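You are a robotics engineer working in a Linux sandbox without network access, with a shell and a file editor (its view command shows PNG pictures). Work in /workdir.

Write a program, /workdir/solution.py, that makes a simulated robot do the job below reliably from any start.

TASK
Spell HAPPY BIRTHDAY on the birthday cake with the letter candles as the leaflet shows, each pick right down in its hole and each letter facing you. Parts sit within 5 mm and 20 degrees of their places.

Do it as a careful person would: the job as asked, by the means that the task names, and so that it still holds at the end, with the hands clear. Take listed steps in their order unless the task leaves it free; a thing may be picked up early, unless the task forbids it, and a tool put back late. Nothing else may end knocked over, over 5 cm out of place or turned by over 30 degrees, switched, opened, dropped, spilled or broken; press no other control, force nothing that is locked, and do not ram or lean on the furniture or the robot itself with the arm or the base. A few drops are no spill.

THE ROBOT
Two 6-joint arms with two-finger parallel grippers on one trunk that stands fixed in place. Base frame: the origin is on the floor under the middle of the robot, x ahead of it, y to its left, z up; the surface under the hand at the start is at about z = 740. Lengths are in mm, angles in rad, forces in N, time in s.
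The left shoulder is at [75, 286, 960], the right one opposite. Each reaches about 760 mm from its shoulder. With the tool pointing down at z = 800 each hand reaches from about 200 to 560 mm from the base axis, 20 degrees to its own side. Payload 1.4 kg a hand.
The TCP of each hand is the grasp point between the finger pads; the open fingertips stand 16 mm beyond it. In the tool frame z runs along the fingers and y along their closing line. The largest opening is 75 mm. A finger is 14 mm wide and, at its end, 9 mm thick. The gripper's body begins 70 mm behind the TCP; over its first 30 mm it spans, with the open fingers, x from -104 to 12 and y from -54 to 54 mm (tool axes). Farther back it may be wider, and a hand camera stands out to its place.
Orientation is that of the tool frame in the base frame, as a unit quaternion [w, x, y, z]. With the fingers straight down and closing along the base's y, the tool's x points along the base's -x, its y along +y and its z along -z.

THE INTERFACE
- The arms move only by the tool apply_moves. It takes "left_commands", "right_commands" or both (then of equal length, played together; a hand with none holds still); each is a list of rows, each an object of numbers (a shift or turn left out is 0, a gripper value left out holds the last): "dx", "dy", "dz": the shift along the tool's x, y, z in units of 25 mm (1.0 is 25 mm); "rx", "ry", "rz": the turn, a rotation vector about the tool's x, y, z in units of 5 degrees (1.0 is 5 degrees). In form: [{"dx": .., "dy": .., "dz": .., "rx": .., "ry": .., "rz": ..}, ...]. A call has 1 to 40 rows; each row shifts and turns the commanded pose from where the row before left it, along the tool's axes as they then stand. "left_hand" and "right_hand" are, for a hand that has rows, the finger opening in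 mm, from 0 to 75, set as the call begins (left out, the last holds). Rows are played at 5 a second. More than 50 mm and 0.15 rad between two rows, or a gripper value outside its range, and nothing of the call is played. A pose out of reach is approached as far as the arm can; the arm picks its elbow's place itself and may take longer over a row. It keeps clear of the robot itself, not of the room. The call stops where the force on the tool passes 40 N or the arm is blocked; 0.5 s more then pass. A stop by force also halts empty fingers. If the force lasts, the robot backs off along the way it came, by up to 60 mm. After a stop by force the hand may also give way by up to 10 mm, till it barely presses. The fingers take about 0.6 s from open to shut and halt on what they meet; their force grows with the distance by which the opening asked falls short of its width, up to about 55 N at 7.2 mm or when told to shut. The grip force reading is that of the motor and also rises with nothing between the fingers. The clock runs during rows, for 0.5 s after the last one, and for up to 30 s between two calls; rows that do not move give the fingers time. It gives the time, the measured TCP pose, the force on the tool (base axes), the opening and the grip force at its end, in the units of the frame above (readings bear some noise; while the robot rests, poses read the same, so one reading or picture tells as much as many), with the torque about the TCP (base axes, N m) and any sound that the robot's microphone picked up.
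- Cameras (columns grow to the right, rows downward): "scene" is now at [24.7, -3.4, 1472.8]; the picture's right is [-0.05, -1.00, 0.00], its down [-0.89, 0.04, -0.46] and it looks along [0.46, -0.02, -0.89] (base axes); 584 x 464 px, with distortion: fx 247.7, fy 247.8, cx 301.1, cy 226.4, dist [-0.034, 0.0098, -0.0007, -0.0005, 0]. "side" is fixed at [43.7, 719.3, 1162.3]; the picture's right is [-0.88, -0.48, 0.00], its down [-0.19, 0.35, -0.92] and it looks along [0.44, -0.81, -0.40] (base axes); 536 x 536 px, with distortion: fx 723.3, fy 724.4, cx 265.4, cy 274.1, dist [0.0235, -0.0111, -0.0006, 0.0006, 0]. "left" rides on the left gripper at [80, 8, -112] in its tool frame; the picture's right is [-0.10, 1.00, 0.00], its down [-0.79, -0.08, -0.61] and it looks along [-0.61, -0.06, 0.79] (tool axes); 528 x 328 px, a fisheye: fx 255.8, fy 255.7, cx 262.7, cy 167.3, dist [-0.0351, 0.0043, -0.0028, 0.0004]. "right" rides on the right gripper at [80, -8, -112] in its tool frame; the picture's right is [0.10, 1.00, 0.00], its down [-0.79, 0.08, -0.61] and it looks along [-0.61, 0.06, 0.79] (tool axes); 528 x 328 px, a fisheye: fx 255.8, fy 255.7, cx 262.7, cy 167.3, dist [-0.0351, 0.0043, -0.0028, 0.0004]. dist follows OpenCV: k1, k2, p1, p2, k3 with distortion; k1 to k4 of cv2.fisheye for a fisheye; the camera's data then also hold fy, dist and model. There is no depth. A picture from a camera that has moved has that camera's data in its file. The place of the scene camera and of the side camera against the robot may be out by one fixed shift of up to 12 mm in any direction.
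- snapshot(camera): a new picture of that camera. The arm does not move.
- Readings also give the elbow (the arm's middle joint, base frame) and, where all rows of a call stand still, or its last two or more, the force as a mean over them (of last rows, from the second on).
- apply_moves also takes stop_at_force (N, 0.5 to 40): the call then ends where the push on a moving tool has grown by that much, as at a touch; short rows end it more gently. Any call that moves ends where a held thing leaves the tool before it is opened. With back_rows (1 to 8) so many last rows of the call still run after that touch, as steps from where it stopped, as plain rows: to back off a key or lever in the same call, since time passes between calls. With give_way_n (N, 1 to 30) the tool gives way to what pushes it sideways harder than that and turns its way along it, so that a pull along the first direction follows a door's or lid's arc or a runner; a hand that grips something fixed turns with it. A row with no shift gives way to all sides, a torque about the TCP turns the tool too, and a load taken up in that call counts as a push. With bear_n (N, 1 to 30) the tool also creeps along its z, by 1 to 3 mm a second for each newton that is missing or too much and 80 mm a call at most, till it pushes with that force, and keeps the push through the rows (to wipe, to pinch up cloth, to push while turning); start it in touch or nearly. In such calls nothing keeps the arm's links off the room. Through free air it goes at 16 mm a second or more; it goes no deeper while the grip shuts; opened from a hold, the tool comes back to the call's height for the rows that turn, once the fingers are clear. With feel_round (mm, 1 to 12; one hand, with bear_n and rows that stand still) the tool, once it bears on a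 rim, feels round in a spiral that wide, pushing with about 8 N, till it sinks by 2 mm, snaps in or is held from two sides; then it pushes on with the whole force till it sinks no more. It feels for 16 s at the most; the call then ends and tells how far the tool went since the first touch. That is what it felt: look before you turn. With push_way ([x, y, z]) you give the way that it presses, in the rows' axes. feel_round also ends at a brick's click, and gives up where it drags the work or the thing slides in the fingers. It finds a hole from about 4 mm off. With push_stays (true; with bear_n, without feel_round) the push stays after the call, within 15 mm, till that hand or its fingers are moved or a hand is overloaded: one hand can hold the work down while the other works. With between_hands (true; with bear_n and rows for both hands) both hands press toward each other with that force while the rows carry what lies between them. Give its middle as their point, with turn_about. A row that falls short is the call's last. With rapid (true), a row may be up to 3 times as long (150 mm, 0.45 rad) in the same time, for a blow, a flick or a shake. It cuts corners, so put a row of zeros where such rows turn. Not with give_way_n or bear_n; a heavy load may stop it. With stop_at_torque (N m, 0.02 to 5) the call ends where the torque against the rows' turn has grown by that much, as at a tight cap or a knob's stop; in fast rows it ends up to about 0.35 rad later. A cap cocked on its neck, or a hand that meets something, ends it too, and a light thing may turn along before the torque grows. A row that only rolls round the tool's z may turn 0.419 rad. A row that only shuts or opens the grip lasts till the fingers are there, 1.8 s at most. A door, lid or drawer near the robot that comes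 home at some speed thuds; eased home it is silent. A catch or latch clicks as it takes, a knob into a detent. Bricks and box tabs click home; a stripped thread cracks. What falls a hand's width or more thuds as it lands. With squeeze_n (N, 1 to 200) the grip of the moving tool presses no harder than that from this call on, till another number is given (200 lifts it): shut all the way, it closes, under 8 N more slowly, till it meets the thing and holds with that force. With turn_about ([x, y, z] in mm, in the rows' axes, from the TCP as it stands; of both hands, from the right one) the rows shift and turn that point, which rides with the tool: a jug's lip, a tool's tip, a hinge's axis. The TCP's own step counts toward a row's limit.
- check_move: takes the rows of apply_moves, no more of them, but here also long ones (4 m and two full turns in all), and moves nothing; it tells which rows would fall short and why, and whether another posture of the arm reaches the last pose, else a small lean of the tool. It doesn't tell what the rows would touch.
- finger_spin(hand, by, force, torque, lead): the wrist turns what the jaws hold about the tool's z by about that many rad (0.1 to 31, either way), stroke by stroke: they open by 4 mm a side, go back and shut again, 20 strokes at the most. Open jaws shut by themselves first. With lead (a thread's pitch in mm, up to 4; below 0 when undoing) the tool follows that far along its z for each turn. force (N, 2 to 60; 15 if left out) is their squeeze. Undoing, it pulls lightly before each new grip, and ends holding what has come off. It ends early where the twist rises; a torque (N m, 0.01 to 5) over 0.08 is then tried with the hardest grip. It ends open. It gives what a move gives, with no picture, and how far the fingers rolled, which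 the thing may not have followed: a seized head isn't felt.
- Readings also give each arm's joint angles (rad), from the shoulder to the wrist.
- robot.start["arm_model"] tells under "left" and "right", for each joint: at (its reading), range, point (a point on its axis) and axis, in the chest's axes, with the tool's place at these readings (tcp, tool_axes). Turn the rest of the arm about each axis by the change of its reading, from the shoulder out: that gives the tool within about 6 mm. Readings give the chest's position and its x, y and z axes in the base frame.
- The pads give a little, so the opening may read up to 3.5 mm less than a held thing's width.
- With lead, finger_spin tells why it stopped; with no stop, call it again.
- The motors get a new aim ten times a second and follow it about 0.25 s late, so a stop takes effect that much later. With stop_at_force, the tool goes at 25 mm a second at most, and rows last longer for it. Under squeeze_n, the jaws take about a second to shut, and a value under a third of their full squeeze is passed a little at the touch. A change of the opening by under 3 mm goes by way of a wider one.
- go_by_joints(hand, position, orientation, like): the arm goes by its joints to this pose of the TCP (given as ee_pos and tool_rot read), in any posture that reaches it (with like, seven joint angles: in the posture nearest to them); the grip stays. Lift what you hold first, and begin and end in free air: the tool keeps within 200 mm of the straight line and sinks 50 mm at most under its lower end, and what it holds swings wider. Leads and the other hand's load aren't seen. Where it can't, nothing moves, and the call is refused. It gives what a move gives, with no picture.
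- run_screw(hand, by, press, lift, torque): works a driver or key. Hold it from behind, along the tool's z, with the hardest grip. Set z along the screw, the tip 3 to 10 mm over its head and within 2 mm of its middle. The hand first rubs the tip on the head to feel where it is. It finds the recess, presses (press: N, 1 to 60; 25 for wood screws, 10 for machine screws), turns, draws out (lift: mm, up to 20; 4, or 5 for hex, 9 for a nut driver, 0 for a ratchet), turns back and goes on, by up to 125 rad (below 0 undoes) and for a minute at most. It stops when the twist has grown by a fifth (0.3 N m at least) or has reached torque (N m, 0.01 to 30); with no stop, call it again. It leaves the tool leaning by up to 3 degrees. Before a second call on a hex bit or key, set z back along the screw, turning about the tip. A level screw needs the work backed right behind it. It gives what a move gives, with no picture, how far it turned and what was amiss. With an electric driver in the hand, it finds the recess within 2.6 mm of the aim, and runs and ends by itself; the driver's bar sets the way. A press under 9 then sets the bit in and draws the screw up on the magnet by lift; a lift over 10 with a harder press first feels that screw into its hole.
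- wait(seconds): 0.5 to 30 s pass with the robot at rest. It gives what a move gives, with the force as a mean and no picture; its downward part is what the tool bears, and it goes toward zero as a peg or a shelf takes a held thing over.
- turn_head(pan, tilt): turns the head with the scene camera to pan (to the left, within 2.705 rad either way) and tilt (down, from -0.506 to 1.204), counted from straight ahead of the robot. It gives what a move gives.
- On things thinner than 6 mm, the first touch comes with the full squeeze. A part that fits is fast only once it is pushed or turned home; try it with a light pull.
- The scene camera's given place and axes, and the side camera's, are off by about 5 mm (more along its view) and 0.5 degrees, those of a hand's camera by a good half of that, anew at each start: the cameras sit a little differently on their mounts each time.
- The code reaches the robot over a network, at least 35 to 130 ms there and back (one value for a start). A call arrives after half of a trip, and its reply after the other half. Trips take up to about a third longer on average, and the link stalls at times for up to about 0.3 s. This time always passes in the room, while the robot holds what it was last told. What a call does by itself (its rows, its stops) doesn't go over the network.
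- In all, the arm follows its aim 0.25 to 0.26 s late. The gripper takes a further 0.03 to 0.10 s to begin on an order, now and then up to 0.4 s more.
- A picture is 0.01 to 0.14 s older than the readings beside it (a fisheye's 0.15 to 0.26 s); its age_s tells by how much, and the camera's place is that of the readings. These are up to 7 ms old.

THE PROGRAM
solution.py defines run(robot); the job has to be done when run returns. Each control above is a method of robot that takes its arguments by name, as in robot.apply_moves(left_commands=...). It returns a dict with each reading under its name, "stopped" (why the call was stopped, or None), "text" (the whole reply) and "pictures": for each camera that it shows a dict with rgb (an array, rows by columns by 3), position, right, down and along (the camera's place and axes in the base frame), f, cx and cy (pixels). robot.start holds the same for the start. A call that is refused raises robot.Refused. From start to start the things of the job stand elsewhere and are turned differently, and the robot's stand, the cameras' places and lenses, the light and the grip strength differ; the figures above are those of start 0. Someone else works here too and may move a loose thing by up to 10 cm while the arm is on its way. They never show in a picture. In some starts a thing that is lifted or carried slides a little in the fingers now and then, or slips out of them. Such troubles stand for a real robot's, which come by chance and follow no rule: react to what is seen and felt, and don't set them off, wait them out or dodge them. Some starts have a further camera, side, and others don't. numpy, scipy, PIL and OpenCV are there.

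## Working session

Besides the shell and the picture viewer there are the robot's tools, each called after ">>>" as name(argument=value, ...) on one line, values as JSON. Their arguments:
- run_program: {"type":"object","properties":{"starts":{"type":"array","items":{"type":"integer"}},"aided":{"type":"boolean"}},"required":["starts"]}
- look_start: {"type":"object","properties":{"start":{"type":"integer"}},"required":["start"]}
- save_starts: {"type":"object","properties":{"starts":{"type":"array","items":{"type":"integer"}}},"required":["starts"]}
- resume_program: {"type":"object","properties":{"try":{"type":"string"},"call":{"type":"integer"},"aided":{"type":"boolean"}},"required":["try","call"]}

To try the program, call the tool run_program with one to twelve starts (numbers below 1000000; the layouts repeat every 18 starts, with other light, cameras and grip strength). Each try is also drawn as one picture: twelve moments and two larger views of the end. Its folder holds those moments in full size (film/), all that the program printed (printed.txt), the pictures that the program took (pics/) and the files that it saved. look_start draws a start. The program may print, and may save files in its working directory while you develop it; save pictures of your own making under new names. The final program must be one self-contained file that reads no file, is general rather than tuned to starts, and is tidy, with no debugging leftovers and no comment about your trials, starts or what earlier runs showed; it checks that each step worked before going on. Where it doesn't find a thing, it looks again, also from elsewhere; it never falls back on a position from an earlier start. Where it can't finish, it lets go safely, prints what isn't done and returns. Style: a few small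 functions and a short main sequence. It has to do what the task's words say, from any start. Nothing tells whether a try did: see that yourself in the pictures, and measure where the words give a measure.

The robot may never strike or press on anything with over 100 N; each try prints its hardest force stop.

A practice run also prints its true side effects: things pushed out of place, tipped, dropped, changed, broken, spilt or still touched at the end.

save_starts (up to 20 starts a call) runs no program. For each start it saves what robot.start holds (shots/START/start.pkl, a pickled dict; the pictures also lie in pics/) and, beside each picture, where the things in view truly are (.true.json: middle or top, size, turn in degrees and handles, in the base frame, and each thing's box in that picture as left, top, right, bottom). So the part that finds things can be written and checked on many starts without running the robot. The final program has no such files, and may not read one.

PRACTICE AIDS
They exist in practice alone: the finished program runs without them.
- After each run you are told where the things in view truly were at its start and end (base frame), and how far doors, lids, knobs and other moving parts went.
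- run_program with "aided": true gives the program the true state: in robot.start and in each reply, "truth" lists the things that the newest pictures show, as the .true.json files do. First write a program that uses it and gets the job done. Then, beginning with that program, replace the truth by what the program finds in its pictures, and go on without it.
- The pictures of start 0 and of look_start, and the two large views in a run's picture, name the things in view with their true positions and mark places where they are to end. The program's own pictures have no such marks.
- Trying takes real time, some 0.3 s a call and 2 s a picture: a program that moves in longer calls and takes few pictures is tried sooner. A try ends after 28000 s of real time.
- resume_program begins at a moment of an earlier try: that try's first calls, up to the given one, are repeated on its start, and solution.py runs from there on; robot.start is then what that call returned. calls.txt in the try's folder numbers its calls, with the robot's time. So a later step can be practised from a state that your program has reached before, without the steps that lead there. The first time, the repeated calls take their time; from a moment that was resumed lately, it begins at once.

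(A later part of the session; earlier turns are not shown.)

View /workdir/v/a.png

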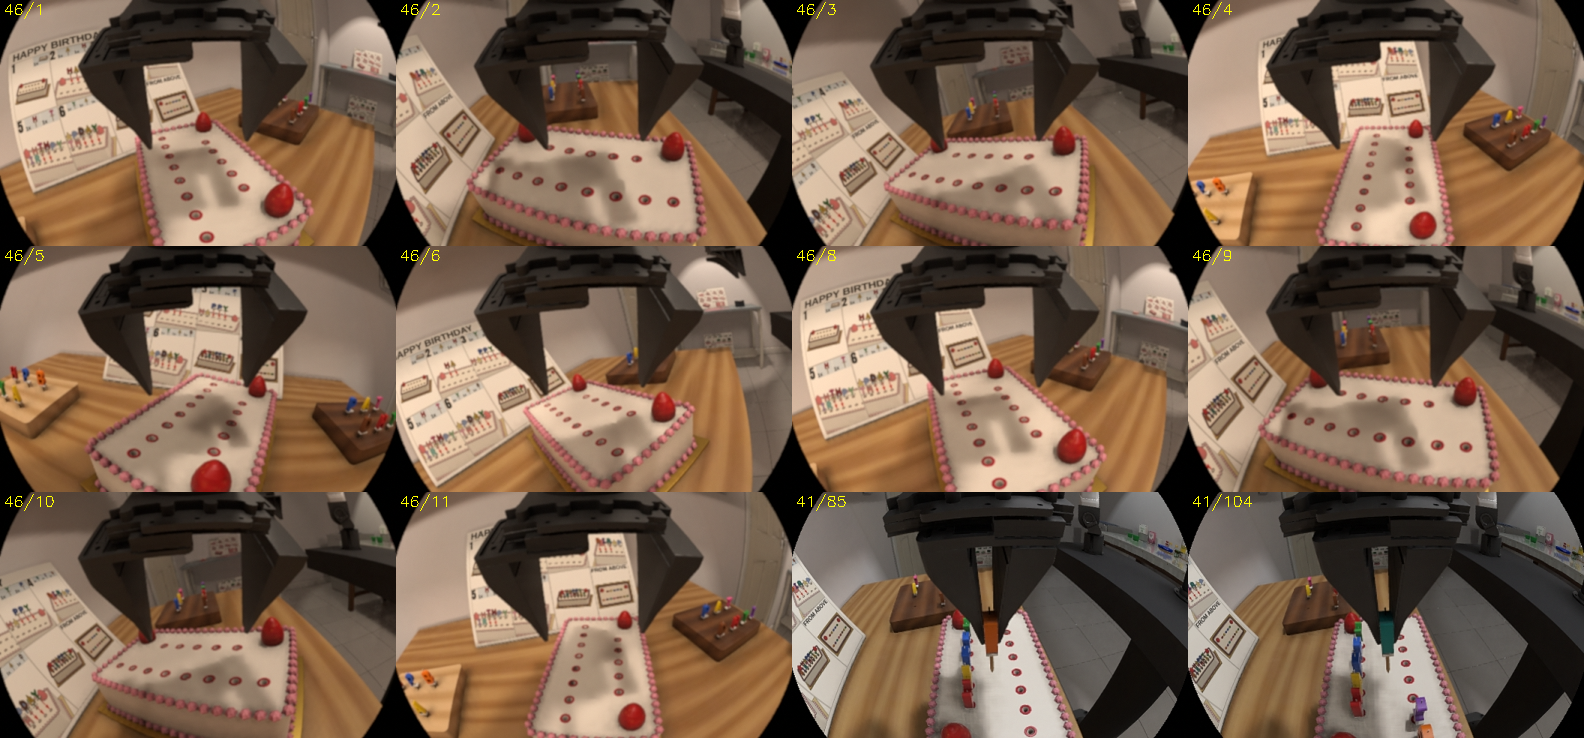

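```bash
cd /workdir && wc -l src/*.py && cat build.sh && cat src/a_core.py src/b_cake.py
```

```text
  311 src/a_core.py
  105 src/b_cake.py
  133 src/c_calib.py
   53 src/d_table.py
   38 src/dev.py
  163 src/e_turn.py
   26 src/exp2.py
   36 src/exp3.py
   22 src/exp4.py
   15 src/exp5.py
   22 src/exp6.py
   23 src/exp7.py
   14 src/exp8.py
    4 src/exp9.py
  114 src/f_candle.py
  298 src/g_place.py
 1377 total
#!/bin/bash
# usage: build.sh main_part  (development build)
cd /workdir; cat src/[a-c]_*.py $(ls src/[d-y]_*.py 2>/dev/null) src/dev.py src/$1.py > solution.py
cat >> solution.py <<'F'
def run(robot):
    try: main(robot)
    finally: save_log(robot)
F
python -m py_compile solution.py
from contextlib import suppress
from functools import cached_property
from itertools import product

import cv2
import numpy as np
from scipy import ndimage
from scipy.optimize import least_squares
from scipy.spatial.transform import Rotation

JOINTS = [0, 1, 3, 4, 5, 6]
PLAY = np.radians([0.14, 0, 0, 0, 0, 0])
WHITE = np.float32([1.07, 1, 0.9])
STIFFNESS = np.array([80e3, 80e3, 80e3, 10e3, 10e3, 10e3])  # N mm a radian


# ---------------------------------------------------------------- poses (4 x 4 matrices, mm)

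def pose(position=(0, 0, 0), rotation=np.eye(3)):
    matrix = np.eye(4)
    matrix[:3, :3], matrix[:3, 3] = rotation, position
    return matrix


def turn(axis, degrees):
    return cv2.Rodrigues(np.radians(degrees) * np.eye(3)["xyz".index(axis)])[0]


def rotvec(rotation):
    return Rotation.from_matrix(rotation[:3, :3]).as_rotvec()


def carry(frame, points):
    return np.asarray(points, float) @ frame[:3, :3].T + frame[:3, 3]


def inv(frame):
    return pose(-frame[:3, 3] @ frame[:3, :3], frame[:3, :3].T)


def shifted(frame, shift):
    return pose(frame[:3, 3] + shift, frame[:3, :3])


def nudged(frame, change):
    """The frame turned in its place (degrees) and shifted (mm)."""
    return pose(frame[:3, 3] + change[3:], cv2.Rodrigues(np.radians(change[:3]))[0] @ frame[:3, :3])


def heading(frame):
    return np.degrees(np.arctan2(frame[1, 0], frame[0, 0]))


def wrap(degrees):
    return (degrees + 180) % 360 - 180


def attitude(yaw, lean=0.0, roll=0.0):
    """Fingers down, the hand camera looking toward yaw, the hand leaning back toward its camera."""
    return turn("z", yaw) @ turn("x", roll) @ turn("y", -lean) @ np.diag([-1.0, 1.0, -1.0])


def blend(first, last, share):
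    swing = cv2.Rodrigues(rotvec(inv(first) @ last) * share)[0]
    return pose(first[:3, 3] + share * (last[:3, 3] - first[:3, 3]), first[:3, :3] @ swing)


def eased(count):
    share = np.arange(1, count + 1) / count
    return (share + (1 - np.cos(np.pi * share)) / 2) / 2


# ---------------------------------------------------------------- arms

class Trouble(Exception):
    """A step didn't work."""


class Arm:
    """An arm whose joints and camera read wrong by constant errors, which calibration finds."""

    def __init__(self, robot, hand):
        self.robot, self.hand, self.side = robot, hand, 1 if hand == "left" else -1
        model, chest = robot.start["arm_model"][hand], np.array(robot.start["chest position"])
        self.zero, self.limits, self.pivots, self.axes = (
            np.array(model[key])[JOINTS] for key in ("at", "range", "point", "axis"))
        self.pivots = self.pivots + chest
        self.home = pose(chest + model["tcp"], Rotation.from_matrix(np.transpose(model["tool_axes"])).as_matrix())
        self.errors, self.white = np.zeros(12), WHITE
        self.held = self.origin = None  # a held candle's pose in the tool's frame, and the mouth that it came from
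        self.joints = self.followed = self.zero
        self.note(robot.start)
        self.aim, self.told = self.joints, self.read
        self.mount = inv(self.read) @ View(robot.start["pictures"][hand]).camera

    def note(self, reply):
        w, x, y, z = reply[self.hand + "_tool_rot"]
        self.read = pose(reply[self.hand + "_ee_pos"], Rotation.from_quat([x, y, z, w]).as_matrix())
        self.joints = np.array(reply[self.hand + "_joint angles"])[JOINTS]
        self.followed = np.clip(self.followed, self.joints - PLAY, self.joints + PLAY)
        self.force = np.array(reply[self.hand + "_wrist_force"])  #DEV
        self.width = reply[self.hand + "_width"]

    def forward(self, angles):
        """The tool's pose and its Jacobian at these true joint angles."""
        frame, axes, pivots = np.eye(4), [], []
        for axis, pivot, angle in zip(self.axes, self.pivots, angles - self.zero):
            axes.append(frame[:3, :3] @ axis)
            pivots.append(carry(frame, pivot))
            swing = cv2.Rodrigues(axis * angle)[0]
            frame = frame @ pose(pivot - swing @ pivot, swing)
        frame = frame @ self.home
        return frame, np.vstack([np.cross(axes, frame[:3, 3] - pivots).T, np.transpose(axes)])

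    def tool(self, joints=None):
        """Where the tool truly is at these joint readings, or now."""
        return self.forward((self.followed if joints is None else joints) + self.errors[:6])[0]

    def eye(self):
        """The hand camera's pose in the tool's frame."""
        return nudged(self.mount, self.errors[6:])

    def solve(self, goal, margin=0.02):
        """Joint readings that put the tool at a true pose, or None if it is out of reach."""
        low, high = self.limits[:, 0] + margin, self.limits[:, 1] - margin
        low[2] = max(low[2], 0.2 + margin)
        toward = goal[:2, 3] - self.pivots[0, :2]
        bearing = np.arctan2(toward[1], toward[0])
        roll = np.radians(wrap(heading(goal) + 180 - np.degrees(bearing)))
        joints = np.clip([-self.side * bearing, 0.6, 1.4, 1.0, 1.57, self.side * roll], low, high)
        weight = np.array([1, 1, 1, 200, 200, 200.0])
        for _ in range(25):
            frame, jacobian = self.forward(joints + self.errors[:6])
            error = np.r_[goal[:3, 3] - frame[:3, 3], rotvec(goal @ inv(frame))] * weight
            if np.linalg.norm(error) < 0.1:
                return joints
            jacobian = jacobian * weight[:, None]
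            step = np.linalg.solve(jacobian.T @ jacobian + 25 * np.eye(6), jacobian.T @ error)
            joints = np.clip(joints + step * min(1, 0.4 / np.abs(step).max()), low, high)
        return None

    def angles(self, goal):
        joints = self.solve(goal, 0.0)
        if joints is None:
            raise Trouble(f"the {self.hand} hand can't reach {goal[:3, 3].round()}")
        return joints

    def pressing(self, joints, force):
        """The command that keeps the soft arm at these joint readings while the tool pushes with this force."""
        return joints + force @ self.forward(joints)[1][:3] / STIFFNESS

    def route(self, goal, shares, straight):
        """Joint readings on the way to the goal: in a straight line, or with all joints turning evenly."""
        if straight:
            return [self.angles(blend(self.tool(self.aim), goal, share)) for share in shares]
        return list(self.aim + np.outer(shares, self.angles(goal) - self.aim))

    def rows(self, route):
        path = [self.told] + [self.forward(joints)[0] for joints in route]
        steps = [inv(first) @ last for first, last in zip(path, path[1:])]
        return [dict(zip(("dx", "dy", "dz", "rx", "ry", "rz"), [*step[:3, 3] / 25, *np.degrees(rotvec(step)) / 5]))
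                for step in steps]

    def holds(self):
        return self.held is not None and self.width > 4

    def relearn(self):
        """In free air the command is where the arm is, whatever became of it in a move that was cut short."""
        self.aim, self.told = self.joints, self.read

    def look(self):
        """A picture from the hand at rest, with the camera's true pose."""
        reply = self.robot.wait(seconds=0.5)
        self.note(reply)
        trace_move(self, reply)  #DEV
        view = snap(self.robot, self.hand)
        view.camera, view.white = self.tool() @ self.eye(), self.white
        return view


def play(routes, opening=None, **options):
    """Lead the arms along their lists of joint readings."""
    if opening is not None:
        options.update({arm.hand + "_hand": opening for arm in routes})
    for first in range(0, max(map(len, routes.values())), 40):
        rows = {arm.hand + "_commands": arm.rows(route[first:first + 40]) for arm, route in routes.items()}
        reply = next(iter(routes)).robot.apply_moves(**rows, **options)
        halted = bool(reply["stopped"]) or "short by" in reply["text"]
        for arm in routes:
            arm.note(reply)
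            arm.aim = routes[arm][first:first + 40][-1]
            arm.told = arm.forward(arm.aim)[0]
            trace_move(arm, reply)  #DEV
            if halted:
                arm.relearn()
        if halted:
            raise Trouble(f"a move was cut short ({reply['stopped'] or 'out of reach'})")


def passes(routes):
    """Whether the robot would follow these routes without falling short."""
    rows = {}
    for arm, route in routes.items():
        legs = np.linspace([arm.aim] + route[:-1], route, min(40 // len(route), 6) + 1, axis=1)[:, 1:]
        rows[arm.hand + "_commands"] = arm.rows(legs.reshape(-1, 6))
    text = next(iter(routes)).robot.check_move(**rows)["text"]
    if "short by" in text: STATE["checks"] = STATE.get("checks", 0) + 1  #DEV
    return "short by" not in text


def strides(arm, route, step):
    """The longest leg of a route, counted in rows of at most step mm."""
    path = [arm.forward(joints)[0] for joints in route]
    legs = [inv(first) @ last for first, last in zip(path, path[1:])]
    return max(max(np.linalg.norm(leg[:3, 3]) / step, np.linalg.norm(rotvec(leg)) / 0.13) for leg in legs)


def move(goals, step=30.0, rest=1, straight=False, **options):
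    """Move one arm or both, by at most about step mm a row, and let them come to rest."""
    count = 1
    while True:
        routes = {arm: arm.route(goal, eased(count), straight) for arm, goal in goals.items()}
        excess = max(strides(arm, [arm.aim] + route, step) for arm, route in routes.items())
        if excess <= 1:
            return play({arm: route + route[-1:] * rest for arm, route in routes.items()}, **options)
        count = int(np.ceil(count * excess))


def reach(arm, goal, *beyond, **options):
    """Go to a pose, if need be by a detour round the shoulder, provided that the arm can go on to those beyond."""
    for stops in ([goal], [pose([350, 300 * arm.side, 960], attitude(-45 * arm.side, 10)), goal]):
        route = [arm.solve(stop, 0.05) for stop in (*stops, *beyond)]
        if all(joints is not None for joints in route) and passes({arm: route}):
            for stop in stops:
                move({arm: stop}, **options)
            return True
    return False


def steer(arm, error, **options):
    """Shift the command by the tool's error, whatever the lag between the two."""
    move({arm: shifted(arm.tool(arm.aim), error)}, straight=True, **options)


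def settle(arm, goal, within=1.0):
    """Work the soft arm onto a pose near by."""
    for _ in range(4):
        if np.linalg.norm(goal[:3, 3] - arm.tool()[:3, 3]) < within:
            break
        move({arm: arm.tool(arm.aim + 0.8 * (arm.angles(goal) - arm.followed))})


# ---------------------------------------------------------------- cameras

class View:
    """A picture and the pose of its camera."""

    def __init__(self, picture):
        self.rgb, self.fisheye = np.asarray(picture["rgb"]), picture["model"] == "fisheye"
        self.focal = np.array([picture["f"], picture["fy"]])
        self.centre = np.array([picture["cx"], picture["cy"]])
        self.dist = np.array(picture["dist"], float)
        axes = np.transpose([picture["right"], picture["down"], picture["along"]])
        self.camera = pose(picture["position"], Rotation.from_matrix(axes).as_matrix())
        self.log = np.log(self.rgb.astype(np.float32) + 10)
        self.white, self.backdrops = WHITE, ON_CAKE + WOODS

    @cached_property
    def tints(self):
        return tints(self)

    def pixels(self, points, camera):
        """Where points show, given the camera's pose in their frame."""
        x, y, z = np.moveaxis(carry(inv(camera), points), -1, 0)
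        k = self.dist
        if self.fisheye:
            radius = np.hypot(x, y) + 1e-9
            angle = np.arctan2(radius, z)
            scale = angle * np.polyval([*k[::-1], 1], np.minimum(angle, 1.3) ** 2) / radius
            return np.stack([x * scale, y * scale], -1) * self.focal + self.centre
        x, y = x / np.maximum(z, 1), y / np.maximum(z, 1)
        r2 = np.minimum(x * x + y * y, 4)
        scale = np.polyval([k[4], k[1], k[0], 1], r2)
        return np.stack([x * scale + 2 * k[2] * x * y + k[3] * (r2 + 2 * x * x),
                         y * scale + 2 * k[3] * x * y + k[2] * (r2 + 2 * y * y)], -1) * self.focal + self.centre

    def rays(self, pixels, camera):
        undistort = cv2.fisheye.undistortPoints if self.fisheye else cv2.undistortPoints
        flat = ((np.reshape(pixels, (-1, 1, 2)) - self.centre) / self.focal).astype(float)
        rays = np.c_[undistort(flat, np.eye(3), self.dist).reshape(-1, 2), np.ones(len(flat))]
        return rays / np.linalg.norm(rays, axis=1, keepdims=True) @ camera[:3, :3].T

    def on_level(self, pixels, camera, z):
        rays = self.rays(pixels, camera)
        return camera[:3, 3] + rays * (z - camera[2, 3]) / rays[:, 2:]

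    def sample(self, image, points, camera):
        """The image's values at a grid of points; 0 outside the picture."""
        return cv2.remap(image, self.pixels(points, camera).astype(np.float32), None, cv2.INTER_LINEAR)


def grid(half_x, half_y, step, z=0.0):
    x, y = np.meshgrid(np.arange(-half_x, half_x + step / 2, step), np.arange(-half_y, half_y + step / 2, step))
    return np.stack([x, y, np.full_like(x, z, float)], -1)


def snap(robot, camera):
    reply = robot.snapshot(camera=camera)
    trace_snap(camera, reply)  #DEV
    return View(reply["pictures"][camera])



# ---------------------------------------------------------------- finding the cake
# The cake's frame: x along the writing, y toward the strawberries, z up from the icing.

TABLE, BLOCK_TOP, ICING, CLEAR = 740.0, 770.0, 800.0, 905.0
BOARD = np.array([135.0, 85.0])
HOLES = np.array([[26 * (i - 2), 28, 0] for i in range(5)] + [[26 * (i - 3.5), -28, 0] for i in range(8)], float)


def flat(x, y, degrees, z=ICING):
    return pose([x, y, z], turn("z", degrees))


def peaks(score, least, size):
    """Sub-pixel places (column, row) of the local maxima, the highest first."""
    rows, columns = np.nonzero(((score == ndimage.maximum_filter(score, size)) & (score > least))[1:-1, 1:-1])
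    found = []
    for r, c in sorted(zip(rows + 1, columns + 1), key=lambda at: -score[at]):
        lines = score[r, c - 1:c + 2], score[r - 1:r + 2, c]
        found.append([c, r] + np.array([(a - b) / (2 * (a + b - 2 * m) - 1e-9) for a, m, b in lines]))
    return np.reshape(found, (-1, 2))


def cake_pattern(points, lean):
    """How pink the cake's top is at these points, seen from a direction that leans so."""
    edge = np.max(np.abs(points[..., :2] - [0, 1.4]) - [115.6, 66.8], -1)
    pink = 0.5 * np.exp(-(edge / 4.5) ** 2)
    for hole in HOLES:
        pink += 0.4 * np.exp(-np.sum((points - hole) ** 2, -1) / 36)
    for x in (-92, 92):
        pink += 0.8 * (np.linalg.norm(points[..., :2] - [x, 41] - 12 * lean, axis=-1) < 13)
    return pink.astype(np.float32), edge < 10


def spot_cake(view, middle=(420, 0), reach=330, least=0.4):
    """The cake's pose by its rim, rings and strawberries, or None if it isn't in this view."""
    camera, pinkness = view.camera, np.clip(view.log @ np.float32([1, -2, 1]), -0.3, 0.8)

    def best(frame, half, step, turns):
        plan = carry(frame, grid(half, half, step))
        seen = view.sample(pinkness, plan, camera)
        ray = (frame[:3, 3] - camera[:3, 3]) @ frame[:3, :3]
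        patch, found = grid(144, 144, step), []
        for degrees in turns:
            spin = turn("z", degrees)
            pattern, mask = cake_pattern(patch @ spin, (ray @ spin)[:2] / max(-ray[2], 1))
            kernel = (pattern - pattern[mask].mean()) * mask
            score = cv2.matchTemplate(seen, kernel / np.sum(kernel ** 2), cv2.TM_CCORR)
            r, c = np.unravel_index(score.argmax(), score.shape)
            likeness = np.corrcoef(seen[r:r + len(mask), c:c + len(mask)][mask], pattern[mask])[0, 1]
            found.append((score[r, c], likeness, frame @ flat(c * step + 144 - half, r * step + 144 - half, degrees, 0)))
        return max(found, key=lambda fit: fit[0])

    _, _, rough = best(flat(*middle, 0), reach, 4, range(0, 360, 4))
    _, likeness, cake = best(rough, 153, 1.5, np.arange(-4, 4.1, 0.5))
    STATE["likeness"] = _, likeness  #DEV
    return cake if likeness > least else None


def ring_pixels(view, camera):
    """The middles of the red rings that are in full view, given the camera's pose in the cake's frame."""
    step, half = 0.75, np.array([165.0, 105.0])
    radius = np.linalg.norm(grid(8.25, 8.25, step), axis=-1)
    ring = np.exp(-((radius - 4.7) / 1.9) ** 2).astype(np.float32)
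    red = view.sample(view.log[..., 0] - view.log[..., 1], grid(*half, step), camera)
    likeness = cv2.matchTemplate(red, ring, cv2.TM_CCOEFF_NORMED)
    contrast = cv2.matchTemplate(red, ring, cv2.TM_CCOEFF) / (ring.var() * ring.size)
    spots = peaks(np.where(contrast > 0.2, likeness, 0), 0.78, 11) * step + 8.25 - half
    return view.pixels(np.c_[spots, np.zeros(len(spots))], camera)


def fit_rings(view, guess, rings, holes, spread, gate):
    """The camera's pose in the cake's frame that puts the rings on the holes, and the holes that agree."""
    change = np.zeros(6)
    if not len(rings) or not len(holes):
        return guess, holes[:0]
    for gate in (gate, gate, 2.5):
        gaps = np.linalg.norm(view.on_level(rings, nudged(guess, change), 0)[:, None] - holes, axis=2)
        near = gaps.min(1) < gate
        matched, spots = holes[gaps.argmin(1)[near]], rings[near]
        fit = least_squares(lambda c: np.r_[(view.pixels(matched, nudged(guess, c)) - spots).ravel() / 0.2, c / spread],
                            change, loss="soft_l1")
        change = fit.x
    return nudged(guess, change), matched[np.linalg.norm(fit.fun[:-6].reshape(-1, 2), axis=1) < 3]


def sight_cake(view, guess):
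    """The camera's pose over the empty cake from a rough guess, or None if the rings don't settle it."""
    spread, rings = np.array([5, 5, 5, 30, 30, 30]), ring_pixels(view, guess)
    if len(rings) < 8:
        return None
    shifts = (HOLES[:, None] - view.on_level(rings, guess, 0)).reshape(-1, 3)
    votes = np.exp(-np.sum((shifts[:, None] - shifts) ** 2, 2) / 50).sum(1)
    tried = []
    for shift in shifts[np.argsort(-votes)]:
        if len(tried) < 4 and np.linalg.norm(shift) < 60 and all(np.linalg.norm(shift - s) > 7 for s in tried):
            tried.append(shift)
    fits = [fit_rings(view, shifted(guess, shift), rings, HOLES, spread, 10) for shift in tried]
    counts = [len(matched) for _, matched in fits]
    camera, matched = fits[np.argmax(counts)]
    if len(matched) < 8 or any(len(m) == len(matched) and np.linalg.norm(c - camera) > 5 for c, m in fits):
        return None
    camera, matched = fit_rings(view, camera, ring_pixels(view, camera), HOLES, spread, 3)
    return camera if min(np.sum(matched[:, 1] > 0), np.sum(matched[:, 1] < 0)) >= 2 else None
```

```bash
cd /workdir && cat src/c_calib.py src/d_table.py src/e_turn.py
```

```text
# ---------------------------------------------------------------- calibration on the cake's rings

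FINGERTIPS = np.array([[5.0, -38.8, 16.0], [5.0, 38.8, 16.0]])


def rise(arm):
    """Lift the hand clear: first slowly and straight up, then, at the end of its reach, a little inward too."""
    for lift, step in ((32, 8), (np.inf, 30)):
        tool = arm.tool(arm.aim)
        inward = (arm.pivots[0] - tool[:3, 3]) * [1, 1, 0]
        ways = [[0, 0, min(lift, CLEAR - tool[2, 3])] + pull * inward for pull in (0, 0.03, 0.06, 0.1)]
        ways = [way for way in ways if way[2] > 5 and arm.solve(shifted(tool, way)) is not None]
        if ways:
            steer(arm, ways[0], step=step, rest=0)


def park(*arms):
    """Take the hands up and out of the head camera's way."""
    goals = {arm: pose([230, 480 * arm.side, 980], attitude(0)) for arm in arms}
    for arm in arms:
        with suppress(Trouble):
            rise(arm)
        if np.linalg.norm(arm.read[:3, 3] - arm.told[:3, 3]) > 10:
            arm.relearn()
    if any(np.linalg.norm(arm.tool() - goal) > 10 for arm, goal in goals.items()):
        move(goals)


def find_cake(robot):
    """The cake's pose as the head camera sees it, if need be with the head turned."""
    pan, tilt = robot.start["head pan, tilt"]
    for aside in (0, 0.3, -0.3):
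        if aside:
            robot.turn_head(pan=pan + aside, tilt=tilt)
        view = snap(robot, "scene")
        cake = spot_cake(view)
        if cake is not None:
            return cake, view
    raise Trouble("the cake isn't to be seen")


def apart(first, last):
    """How far the cake's ends lie apart in two poses."""
    ends = [[130, 0, 0], [-130, 0, 0]]
    return np.linalg.norm(carry(first, ends) - carry(last, ends), axis=1).max()


def viewpoint(arm, point, rotation, distance):
    """The tool's pose from which the camera has the point in clear view, just short of the fingers."""
    sight = arm.eye()[:3, 3] + distance * np.array([-0.36, 0, 0.93])
    return pose(point - rotation @ sight, rotation)


def fingertips(arm, views):
    """The pixels of both open fingertips: what stays dark in every picture is finger."""
    light = np.max([view.rgb[..., 0] for view in views], 0).astype(np.float32)
    found = []
    for column, row in views[0].pixels(FINGERTIPS, arm.mount).astype(int):
        window = cv2.resize(light[row - 25:row + 25, column - 25:column + 25], None, fx=4, fy=4)
        labels, count = ndimage.label(window < np.mean(np.percentile(window, [3, 60])))
        rows, columns = np.nonzero(labels == labels.flat[window[-1].argmin() + window[:-1].size])
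        found.append((np.array([columns[rows < rows.min() + 6].mean(), rows.min()]) - 1.5) / 4 + [column - 25, row - 25])
    return np.array(found)


def sightings(arm, cake):
    """Joint readings, pictures and the camera's true pose in the cake's frame, in varied postures."""
    found = []
    postures = [(-35, 30, 0, 215), (25, 10, 15, 260), (0, 5, -15, 200), (-60, 10, 15, 215), (-90, 25, 0, 190),
                (-100, 10, -12, 250), (-80, 35, 10, 215), (-45, 20, -15, 200), (-10, 25, 0, 260), (-70, 25, -10, 200),
                (10, 35, -10, 215), (-30, 10, 0, 200), (-50, 40, 10, 250)]
    for yaw, lean, roll, distance in postures:
        goal = viewpoint(arm, cake[:3, 3], attitude(arm.side * yaw, lean, arm.side * roll), distance)
        if len(found) < 7 and reach(arm, goal, opening=75):
            view = arm.look()
            camera = sight_cake(view, inv(cake) @ view.camera)
            if camera is not None:
                found.append((arm.followed, view, camera))
    park(arm)
    return found


def fit_errors(seen, cake):
    """Set the arms' errors so that all sightings agree on one pose of the cake. Gives it, and the sightings that do."""
    tips = {arm: fingertips(arm, [view for _, view, _ in found]) for arm, found in seen.items()}

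    def apply(values):
        for i, arm in enumerate(seen):
            arm.errors = values[4 + 12 * i:16 + 12 * i]
        return shifted(cake, values[:3]) @ flat(0, 0, values[3], 0)

    def misses(values):
        frame, gaps, others = apply(values), [], list(values / spread)
        for arm, found in seen.items():
            for joints, view, camera in found:
                model, true = arm.tool(joints) @ arm.eye(), frame @ camera
                gaps += [*(model[:3, 3] - true[:3, 3]), *np.degrees(rotvec(model @ inv(true))) / 0.2]
            others += list((view.pixels(FINGERTIPS, arm.eye()) - tips[arm]).ravel())
        return np.r_[others, gaps]

    spread = np.r_[15, 15, 1.5, 1.5, np.tile([0.04] * 6 + [0.4] * 3 + [4] * 3, len(seen))]
    fit = least_squares(misses, np.zeros(len(spread)), x_scale=spread, loss="soft_l1", f_scale=2)
    gaps = fit.fun[len(spread) + 4 * len(seen):]
    STATE["tips"] = tips  #DEV
    dbg("calibration", fit.x[:4], "rms", gaps.reshape(-1, 6).std(0), "tips", fit.fun[len(spread):len(spread) + 8], *[(len(seen[a]), np.degrees(a.errors[:6]), a.errors[6:]) for a in seen])  #DEV
    worst = iter(np.abs(gaps).reshape(-1, 6).max(1))
    return apply(fit.x), {arm: [sighting for sighting in found if next(worst) < 6] for arm, found in seen.items()}


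def balance(arm, found):
    """Take the icing's colour for the hand camera's white."""
    icing = np.median([view.sample(view.log, grid(100, 12, 4), camera) for _, view, camera in found], (1, 2))
    arm.white = np.exp(np.median(icing - icing[:, 1:2], 0))


def calibrate(robot, arms):
    """Find both arms' errors. Gives the head camera's error."""
    cake, _ = find_cake(robot)
    for _ in range(4):
        seen, before = {}, cake
        for arm in arms:
            seen[arm] = sightings(arm, before)
            cake, _ = find_cake(robot)
            if apart(cake, before) > 5 or len(seen[arm]) < 4:
                break
            balance(arm, seen[arm])
        else:
            _, seen = fit_errors(seen, cake)
            if min(map(len, seen.values())) >= 4:
                return fit_errors(seen, cake)[0] @ inv(cake)
    raise Trouble("the hand cameras don't make out the cake")


# ---------------------------------------------------------------- the rest of the table, from the head camera

BLOCK = np.array([105.0, 80.0])
BLOCK_SHADES = {1: (0.17, -0.06, 0.11), -1: (-0.5, 0.075, 0.03)}  # lightness, redness and blueness beyond the table's


def corners(half):
    return np.array([[-1, -1, 0], [1, -1, 0], [1, 1, 0], [-1, 1, 0]]) * [*half, 0]


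def outside(frame, half, points):
    """How far points lie outside a rectangle, seen from above; below 0 inside."""
    over = np.abs(carry(inv(frame), points)[..., :2]) - half
    return np.linalg.norm(np.maximum(over, 0), axis=-1) + np.minimum(over.max(-1), 0)


def spot_block(view, cake, side):
    """The pose of the candle block on one side of the cake, by its colour against the table's and its four edges."""
    shades = view.log @ np.float32([[1 / 3, 1, -1], [1 / 3, -1, 0], [1 / 3, 0, 1]])
    table = np.median(view.sample(shades, grid(100, 450, 10, TABLE) + cake[:3, 3] * [1, 1, 0], view.camera), (0, 1))
    wood = np.exp(-np.sum(((shades - table - BLOCK_SHADES[side]) / [0.35, 0.05, 0.14]) ** 2, 2))
    step, found = 3.2, []
    for degrees in range(-150, -29, 3):
        frame = flat(430, 340 * side, degrees, BLOCK_TOP)
        plan = carry(frame, grid(340, 340, step))
        seen = cv2.GaussianBlur(view.sample(view.log, plan, view.camera), (0, 0), 0.8)
        score = 25 * cv2.blur(view.sample(wood, plan, view.camera), np.int32(2 * BLOCK / step))
        for axis, half, length in ((1, BLOCK[0], BLOCK[1]), (0, BLOCK[1], BLOCK[0])):
            slope = ndimage.uniform_filter1d(np.gradient(seen, axis=axis), int(1.7 * length / step), axis=1 - axis)
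            edge = np.log(np.minimum(np.linalg.norm(slope, axis=2), 0.2) + 0.005)
            score = score + np.roll(edge, round(half / step), axis) + np.roll(edge, -round(half / step), axis)
        allowed = (outside(cake, BOARD, plan) > 70) & (side * (plan[..., 1] - cake[1, 3]) > 100)
        score[~allowed | (np.linalg.norm(plan - frame[:3, 3], axis=2) > 240)] = -np.inf
        at = np.unravel_index(score.argmax(), score.shape)
        found.append((score[at], flat(*plan[at][:2], degrees, BLOCK_TOP)))
    return max(found, key=lambda fit: fit[0])[1]


def free_depth(view, cake, blocks):
    """Between which x the table is free round the cake: from its front edge to the leaflet's foot."""
    plan = carry(flat(*cake[:2, 3], 0, TABLE), grid(350, 180, 3))
    blue = view.log[..., 2] - view.log[..., 0]
    white = np.median(view.sample(blue, carry(cake, grid(100, 15, 5)), view.camera))
    foreign = view.sample(blue, plan, view.camera) > white - 0.3
    eye = view.camera[:3, 3]
    for z in np.arange(TABLE, ICING + 30, 15):
        above = plan + (eye - plan) * (z - TABLE) / (eye[2] - TABLE)
        for frame, half in [(cake, BOARD)] + [(block, BLOCK) for block in blocks]:
            foreign &= outside(frame, half, above) > 6
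    x = plan[ndimage.binary_opening(foreign, np.ones((4, 8))), 0]
    return x[x < cake[0, 3]].max(initial=plan[0, 0, 0]), x[x > cake[0, 3]].min(initial=plan[0, -1, 0])


# ---------------------------------------------------------------- turning the cake between both hands

FACING, HANDY = -90.0, np.array([390.0, 0.0, ICING])
DRAG, GYRATION = 10.0, 85.0  # the cake's friction on the table (N) and its lever (mm)
CONTACTS = [([120, y, 0], [1, 0, 0]) for y in (0, -40, 40)] + [([x, 70, 0], [0, 1, 0]) for x in (0, -35, 35, -70, 70)]
HAND = [[x, y, -70] for x in (-104, 12) for y in (-54, 54)] + [[100, -30, -112], [100, 30, -112], [0, 0, 16]]


class Room:
    """The cake and what stands round it."""

    def __init__(self, robot, arms, fix):
        self.robot, self.arms, self.fix = robot, arms, fix
        self.towed = dict.fromkeys(arms, 0.0)
        self.look()

    def look(self):
        """Find everything anew with the head camera."""
        park(*self.arms)
        tag("room scene", fix=self.fix)  #DEV
        cake, view = find_cake(self.robot)
        self.cake, view.camera = self.fix @ cake, self.fix @ view.camera
        self.blocks = {arm: spot_block(view, self.cake, arm.side) for arm in self.arms}
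        self.front, self.back = free_depth(view, self.cake, self.blocks.values())
        self.stock = {arm: set(WORDS) for arm in self.arms}  # the letters that may stand on each arm's block
        dbg("cake", self.cake[:2, 3], round(heading(self.cake)), "room", round(self.front), round(self.back), [(b[:2, 3], round(heading(b))) for b in self.blocks.values()], "gap", round(self.cake_gap(self.cake)))  #DEV

    def check_cake(self):
        view = snap(self.robot, "scene")
        view.camera = self.fix @ view.camera
        now = spot_cake(view, self.cake[:2, 3], 200)
        if now is None or apart(now, self.cake) > 12:
            raise Trouble("the cake has moved")

    def gap(self, points):
        """How far points lie from the blocks and the leaflet's foot."""
        return np.min([outside(block, BLOCK, points) for block in self.blocks.values()] + [self.back - points[..., 0]], 0)

    def cake_gap(self, cake):
        ends = corners(BOARD)
        return self.gap(carry(cake, np.linspace(ends, np.roll(ends, 1, 0), 16))).min()

    def admits(self, tool):
        """Whether a hand that reaches down beside the cake clears the candles and the leaning leaflet."""
        points = carry(tool, HAND)
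        return (np.max(points[:, 0] - (points[:, 2] - TABLE) / 1.9) < self.back - 8
                and min(outside(block, BLOCK, points[-1]) for block in self.blocks.values()) > -5)

    def spot(self, cake):
        """Where the cake should come to stand: handy for both arms, and with room for the turn that it still needs."""
        places = grid(110, 150, 10) + HANDY
        swing = np.linspace(0, wrap(heading(cake) - FACING), 7)
        ends = corners(BOARD)
        outline = np.concatenate([np.linspace(ends, np.roll(ends, 1, 0), 8) @ turn("z", FACING + s).T for s in swing])
        gaps = self.gap(places[:, :, None] + outline.reshape(-1, 3)).min(2)
        cost = (10 * np.maximum(22 - gaps, 0) + 5 * np.maximum(self.front + 110 - places[..., 0], 0)
                + np.linalg.norm((places - HANDY) * [1, 0.7, 0], axis=2))
        return flat(*places[np.unravel_index(cost.argmin(), cost.shape)][:2], FACING)


def pushes(cake, contact, shift, spin):
    """The forces with which two fingertips, at the contact and opposite, drag the cake so. None if they'd slip."""
    lever, normal = np.array(contact) @ cake[:3, :3].T
    radial, size = lever / np.linalg.norm(lever), np.hypot(np.linalg.norm(shift), GYRATION * spin)
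    drag = DRAG / 2 * shift / size
    couple = DRAG / 2 * GYRATION ** 2 * spin / size * np.cross([0, 0, 1], lever) / (lever @ lever)
    for squeeze in range(3, 11):
        forces = {sign: drag + sign * (couple - squeeze * radial) for sign in (1, -1)}
        if all(-sign * force @ normal > 0.82 * np.linalg.norm(force) for sign, force in forces.items()):
            return forces
    return None


def hand_route(arm, room, stages, contact, forces):
    """Joint commands that bring a hand down at the contact, push along with the cake and lift off; or None."""
    point, normal = np.array(contact, float)
    middle = stages[len(stages) // 2]
    toward = (carry(middle, point) - arm.pivots[0]) @ middle[:3, :3]
    way = np.sign(np.cross(normal, toward)[2])
    yaw = np.degrees(np.arctan2(normal[1], normal[0])) + 90 * way
    loose = np.zeros(3)
    keys = ([(stages[0], 30, 75, loose), (stages[0], 30, -22, loose), (stages[0], 13, -22, loose)]
            + [(stage, 13, -22, force) for stage, force in zip(stages, forces)]
            + [(stages[-1], 13, -22, loose), (stages[-1], 30, -22, loose), (stages[-1], 30, 65, loose)])
    for lean, roll in ((10, 15), (25, 15), (0, 15), (25, 0), (40, 5), (10, -10), (-15, 15), (35, -10)):
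        route = []
        for stage, gap, height, force in keys:
            tool = stage @ pose(point + gap * normal + [0, 0, height], attitude(yaw, lean, roll * way)) @ pose([0, 0, -16])
            joints = arm.solve(tool, 0.05) if room.admits(tool) else None
            if joints is None:
                break
            route.append(arm.pressing(joints, force))
        else:
            if passes({arm: route}):
                return route
    return None


def plan_stroke(room, goal):
    """The routes of both hands for the stroke that brings the cake nearest to the goal."""
    cake = room.cake
    way, angle = goal[:3, 3] - cake[:3, 3], wrap(heading(goal) - heading(cake))
    turns = [t for t in (angle, *range(-100, 101, 20)) if abs(t) <= 100 and abs(wrap(angle - t)) <= abs(angle)]
    options = [(share, t) for share in (1, 0.5, 0) for t in turns if share * np.linalg.norm(way) + 2 * abs(t) > 12]
    options.sort(key=lambda o: (1 - o[0]) * np.linalg.norm(way) + 2 * abs(wrap(angle - o[1])))
    for least in (min(10, room.cake_gap(cake) - 3), -12):
        for share, degrees in options:
            stages = [shifted(cake, s * share * way) @ flat(0, 0, s * degrees, 0) for s in np.linspace(0, 1, 7)]
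            if min(map(room.cake_gap, stages)) < least:
                continue
            holds = [(contact, [pushes(stage, contact, share * way, np.radians(degrees)) for stage in stages])
                     for contact in CONTACTS]
            holds = [(contact, forces) for contact, forces in holds if all(forces)]
            for contact, forces in sorted(holds, key=lambda hold: -abs((stages[3][:3, :3] @ hold[0][0])[1])):
                left, routes = np.sign((stages[3][:3, :3] @ contact[0])[1]), {}
                for arm in room.arms:
                    sign = left * arm.side
                    routes[arm] = hand_route(arm, room, stages, sign * np.array(contact), [f[sign] for f in forces])
                    if routes[arm] is None:
                        break
                else:
                    if passes(routes):
                        dbg("stroke", share, degrees, contact, least, forces[3])  #DEV
                        return routes
    return None


def follow(routes, first, last, step):
    """Lead both hands through a part of their routes, by about step mm a row."""
    filled = {arm: [] for arm in routes}
    for i in range(first, last + 1):
        count = max(strides(arm, route[i - 1:i + 1], step) for arm, route in routes.items())
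        for arm, route in routes.items():
            filled[arm] += list(np.linspace(route[i - 1], route[i], int(1.1 * count) + 2)[1:])
    play(filled)


def slide_cake(room, routes):
    """Make one stroke, unless the cake has moved by the time that the hands are beside it."""
    last = len(routes[room.arms[0]]) - 1
    move({arm: arm.tool(route[0]) for arm, route in routes.items()}, opening=0, squeeze_n=10)
    room.check_cake()
    follow(routes, 1, 1, 15)
    room.check_cake()
    follow(routes, 2, last - 1, 8)
    follow(routes, last, last, 20)


def face_cake(room):
    """Bring the cake round to face the robot, within reach of both hands."""
    for strokes_left in range(9, -1, -1):
        goal = room.spot(room.cake)
        off, askew = np.linalg.norm(goal[:2, 3] - room.cake[:2, 3]), abs(wrap(heading(room.cake) - FACING))
        routes = plan_stroke(room, goal) if strokes_left and (off > 30 or askew > 5) else None
        if routes is None:
            break
        with suppress(Trouble):
            slide_cake(room, routes)
        room.look()
    if askew > 12:
        raise Trouble("the cake can't be turned to face the front")
```

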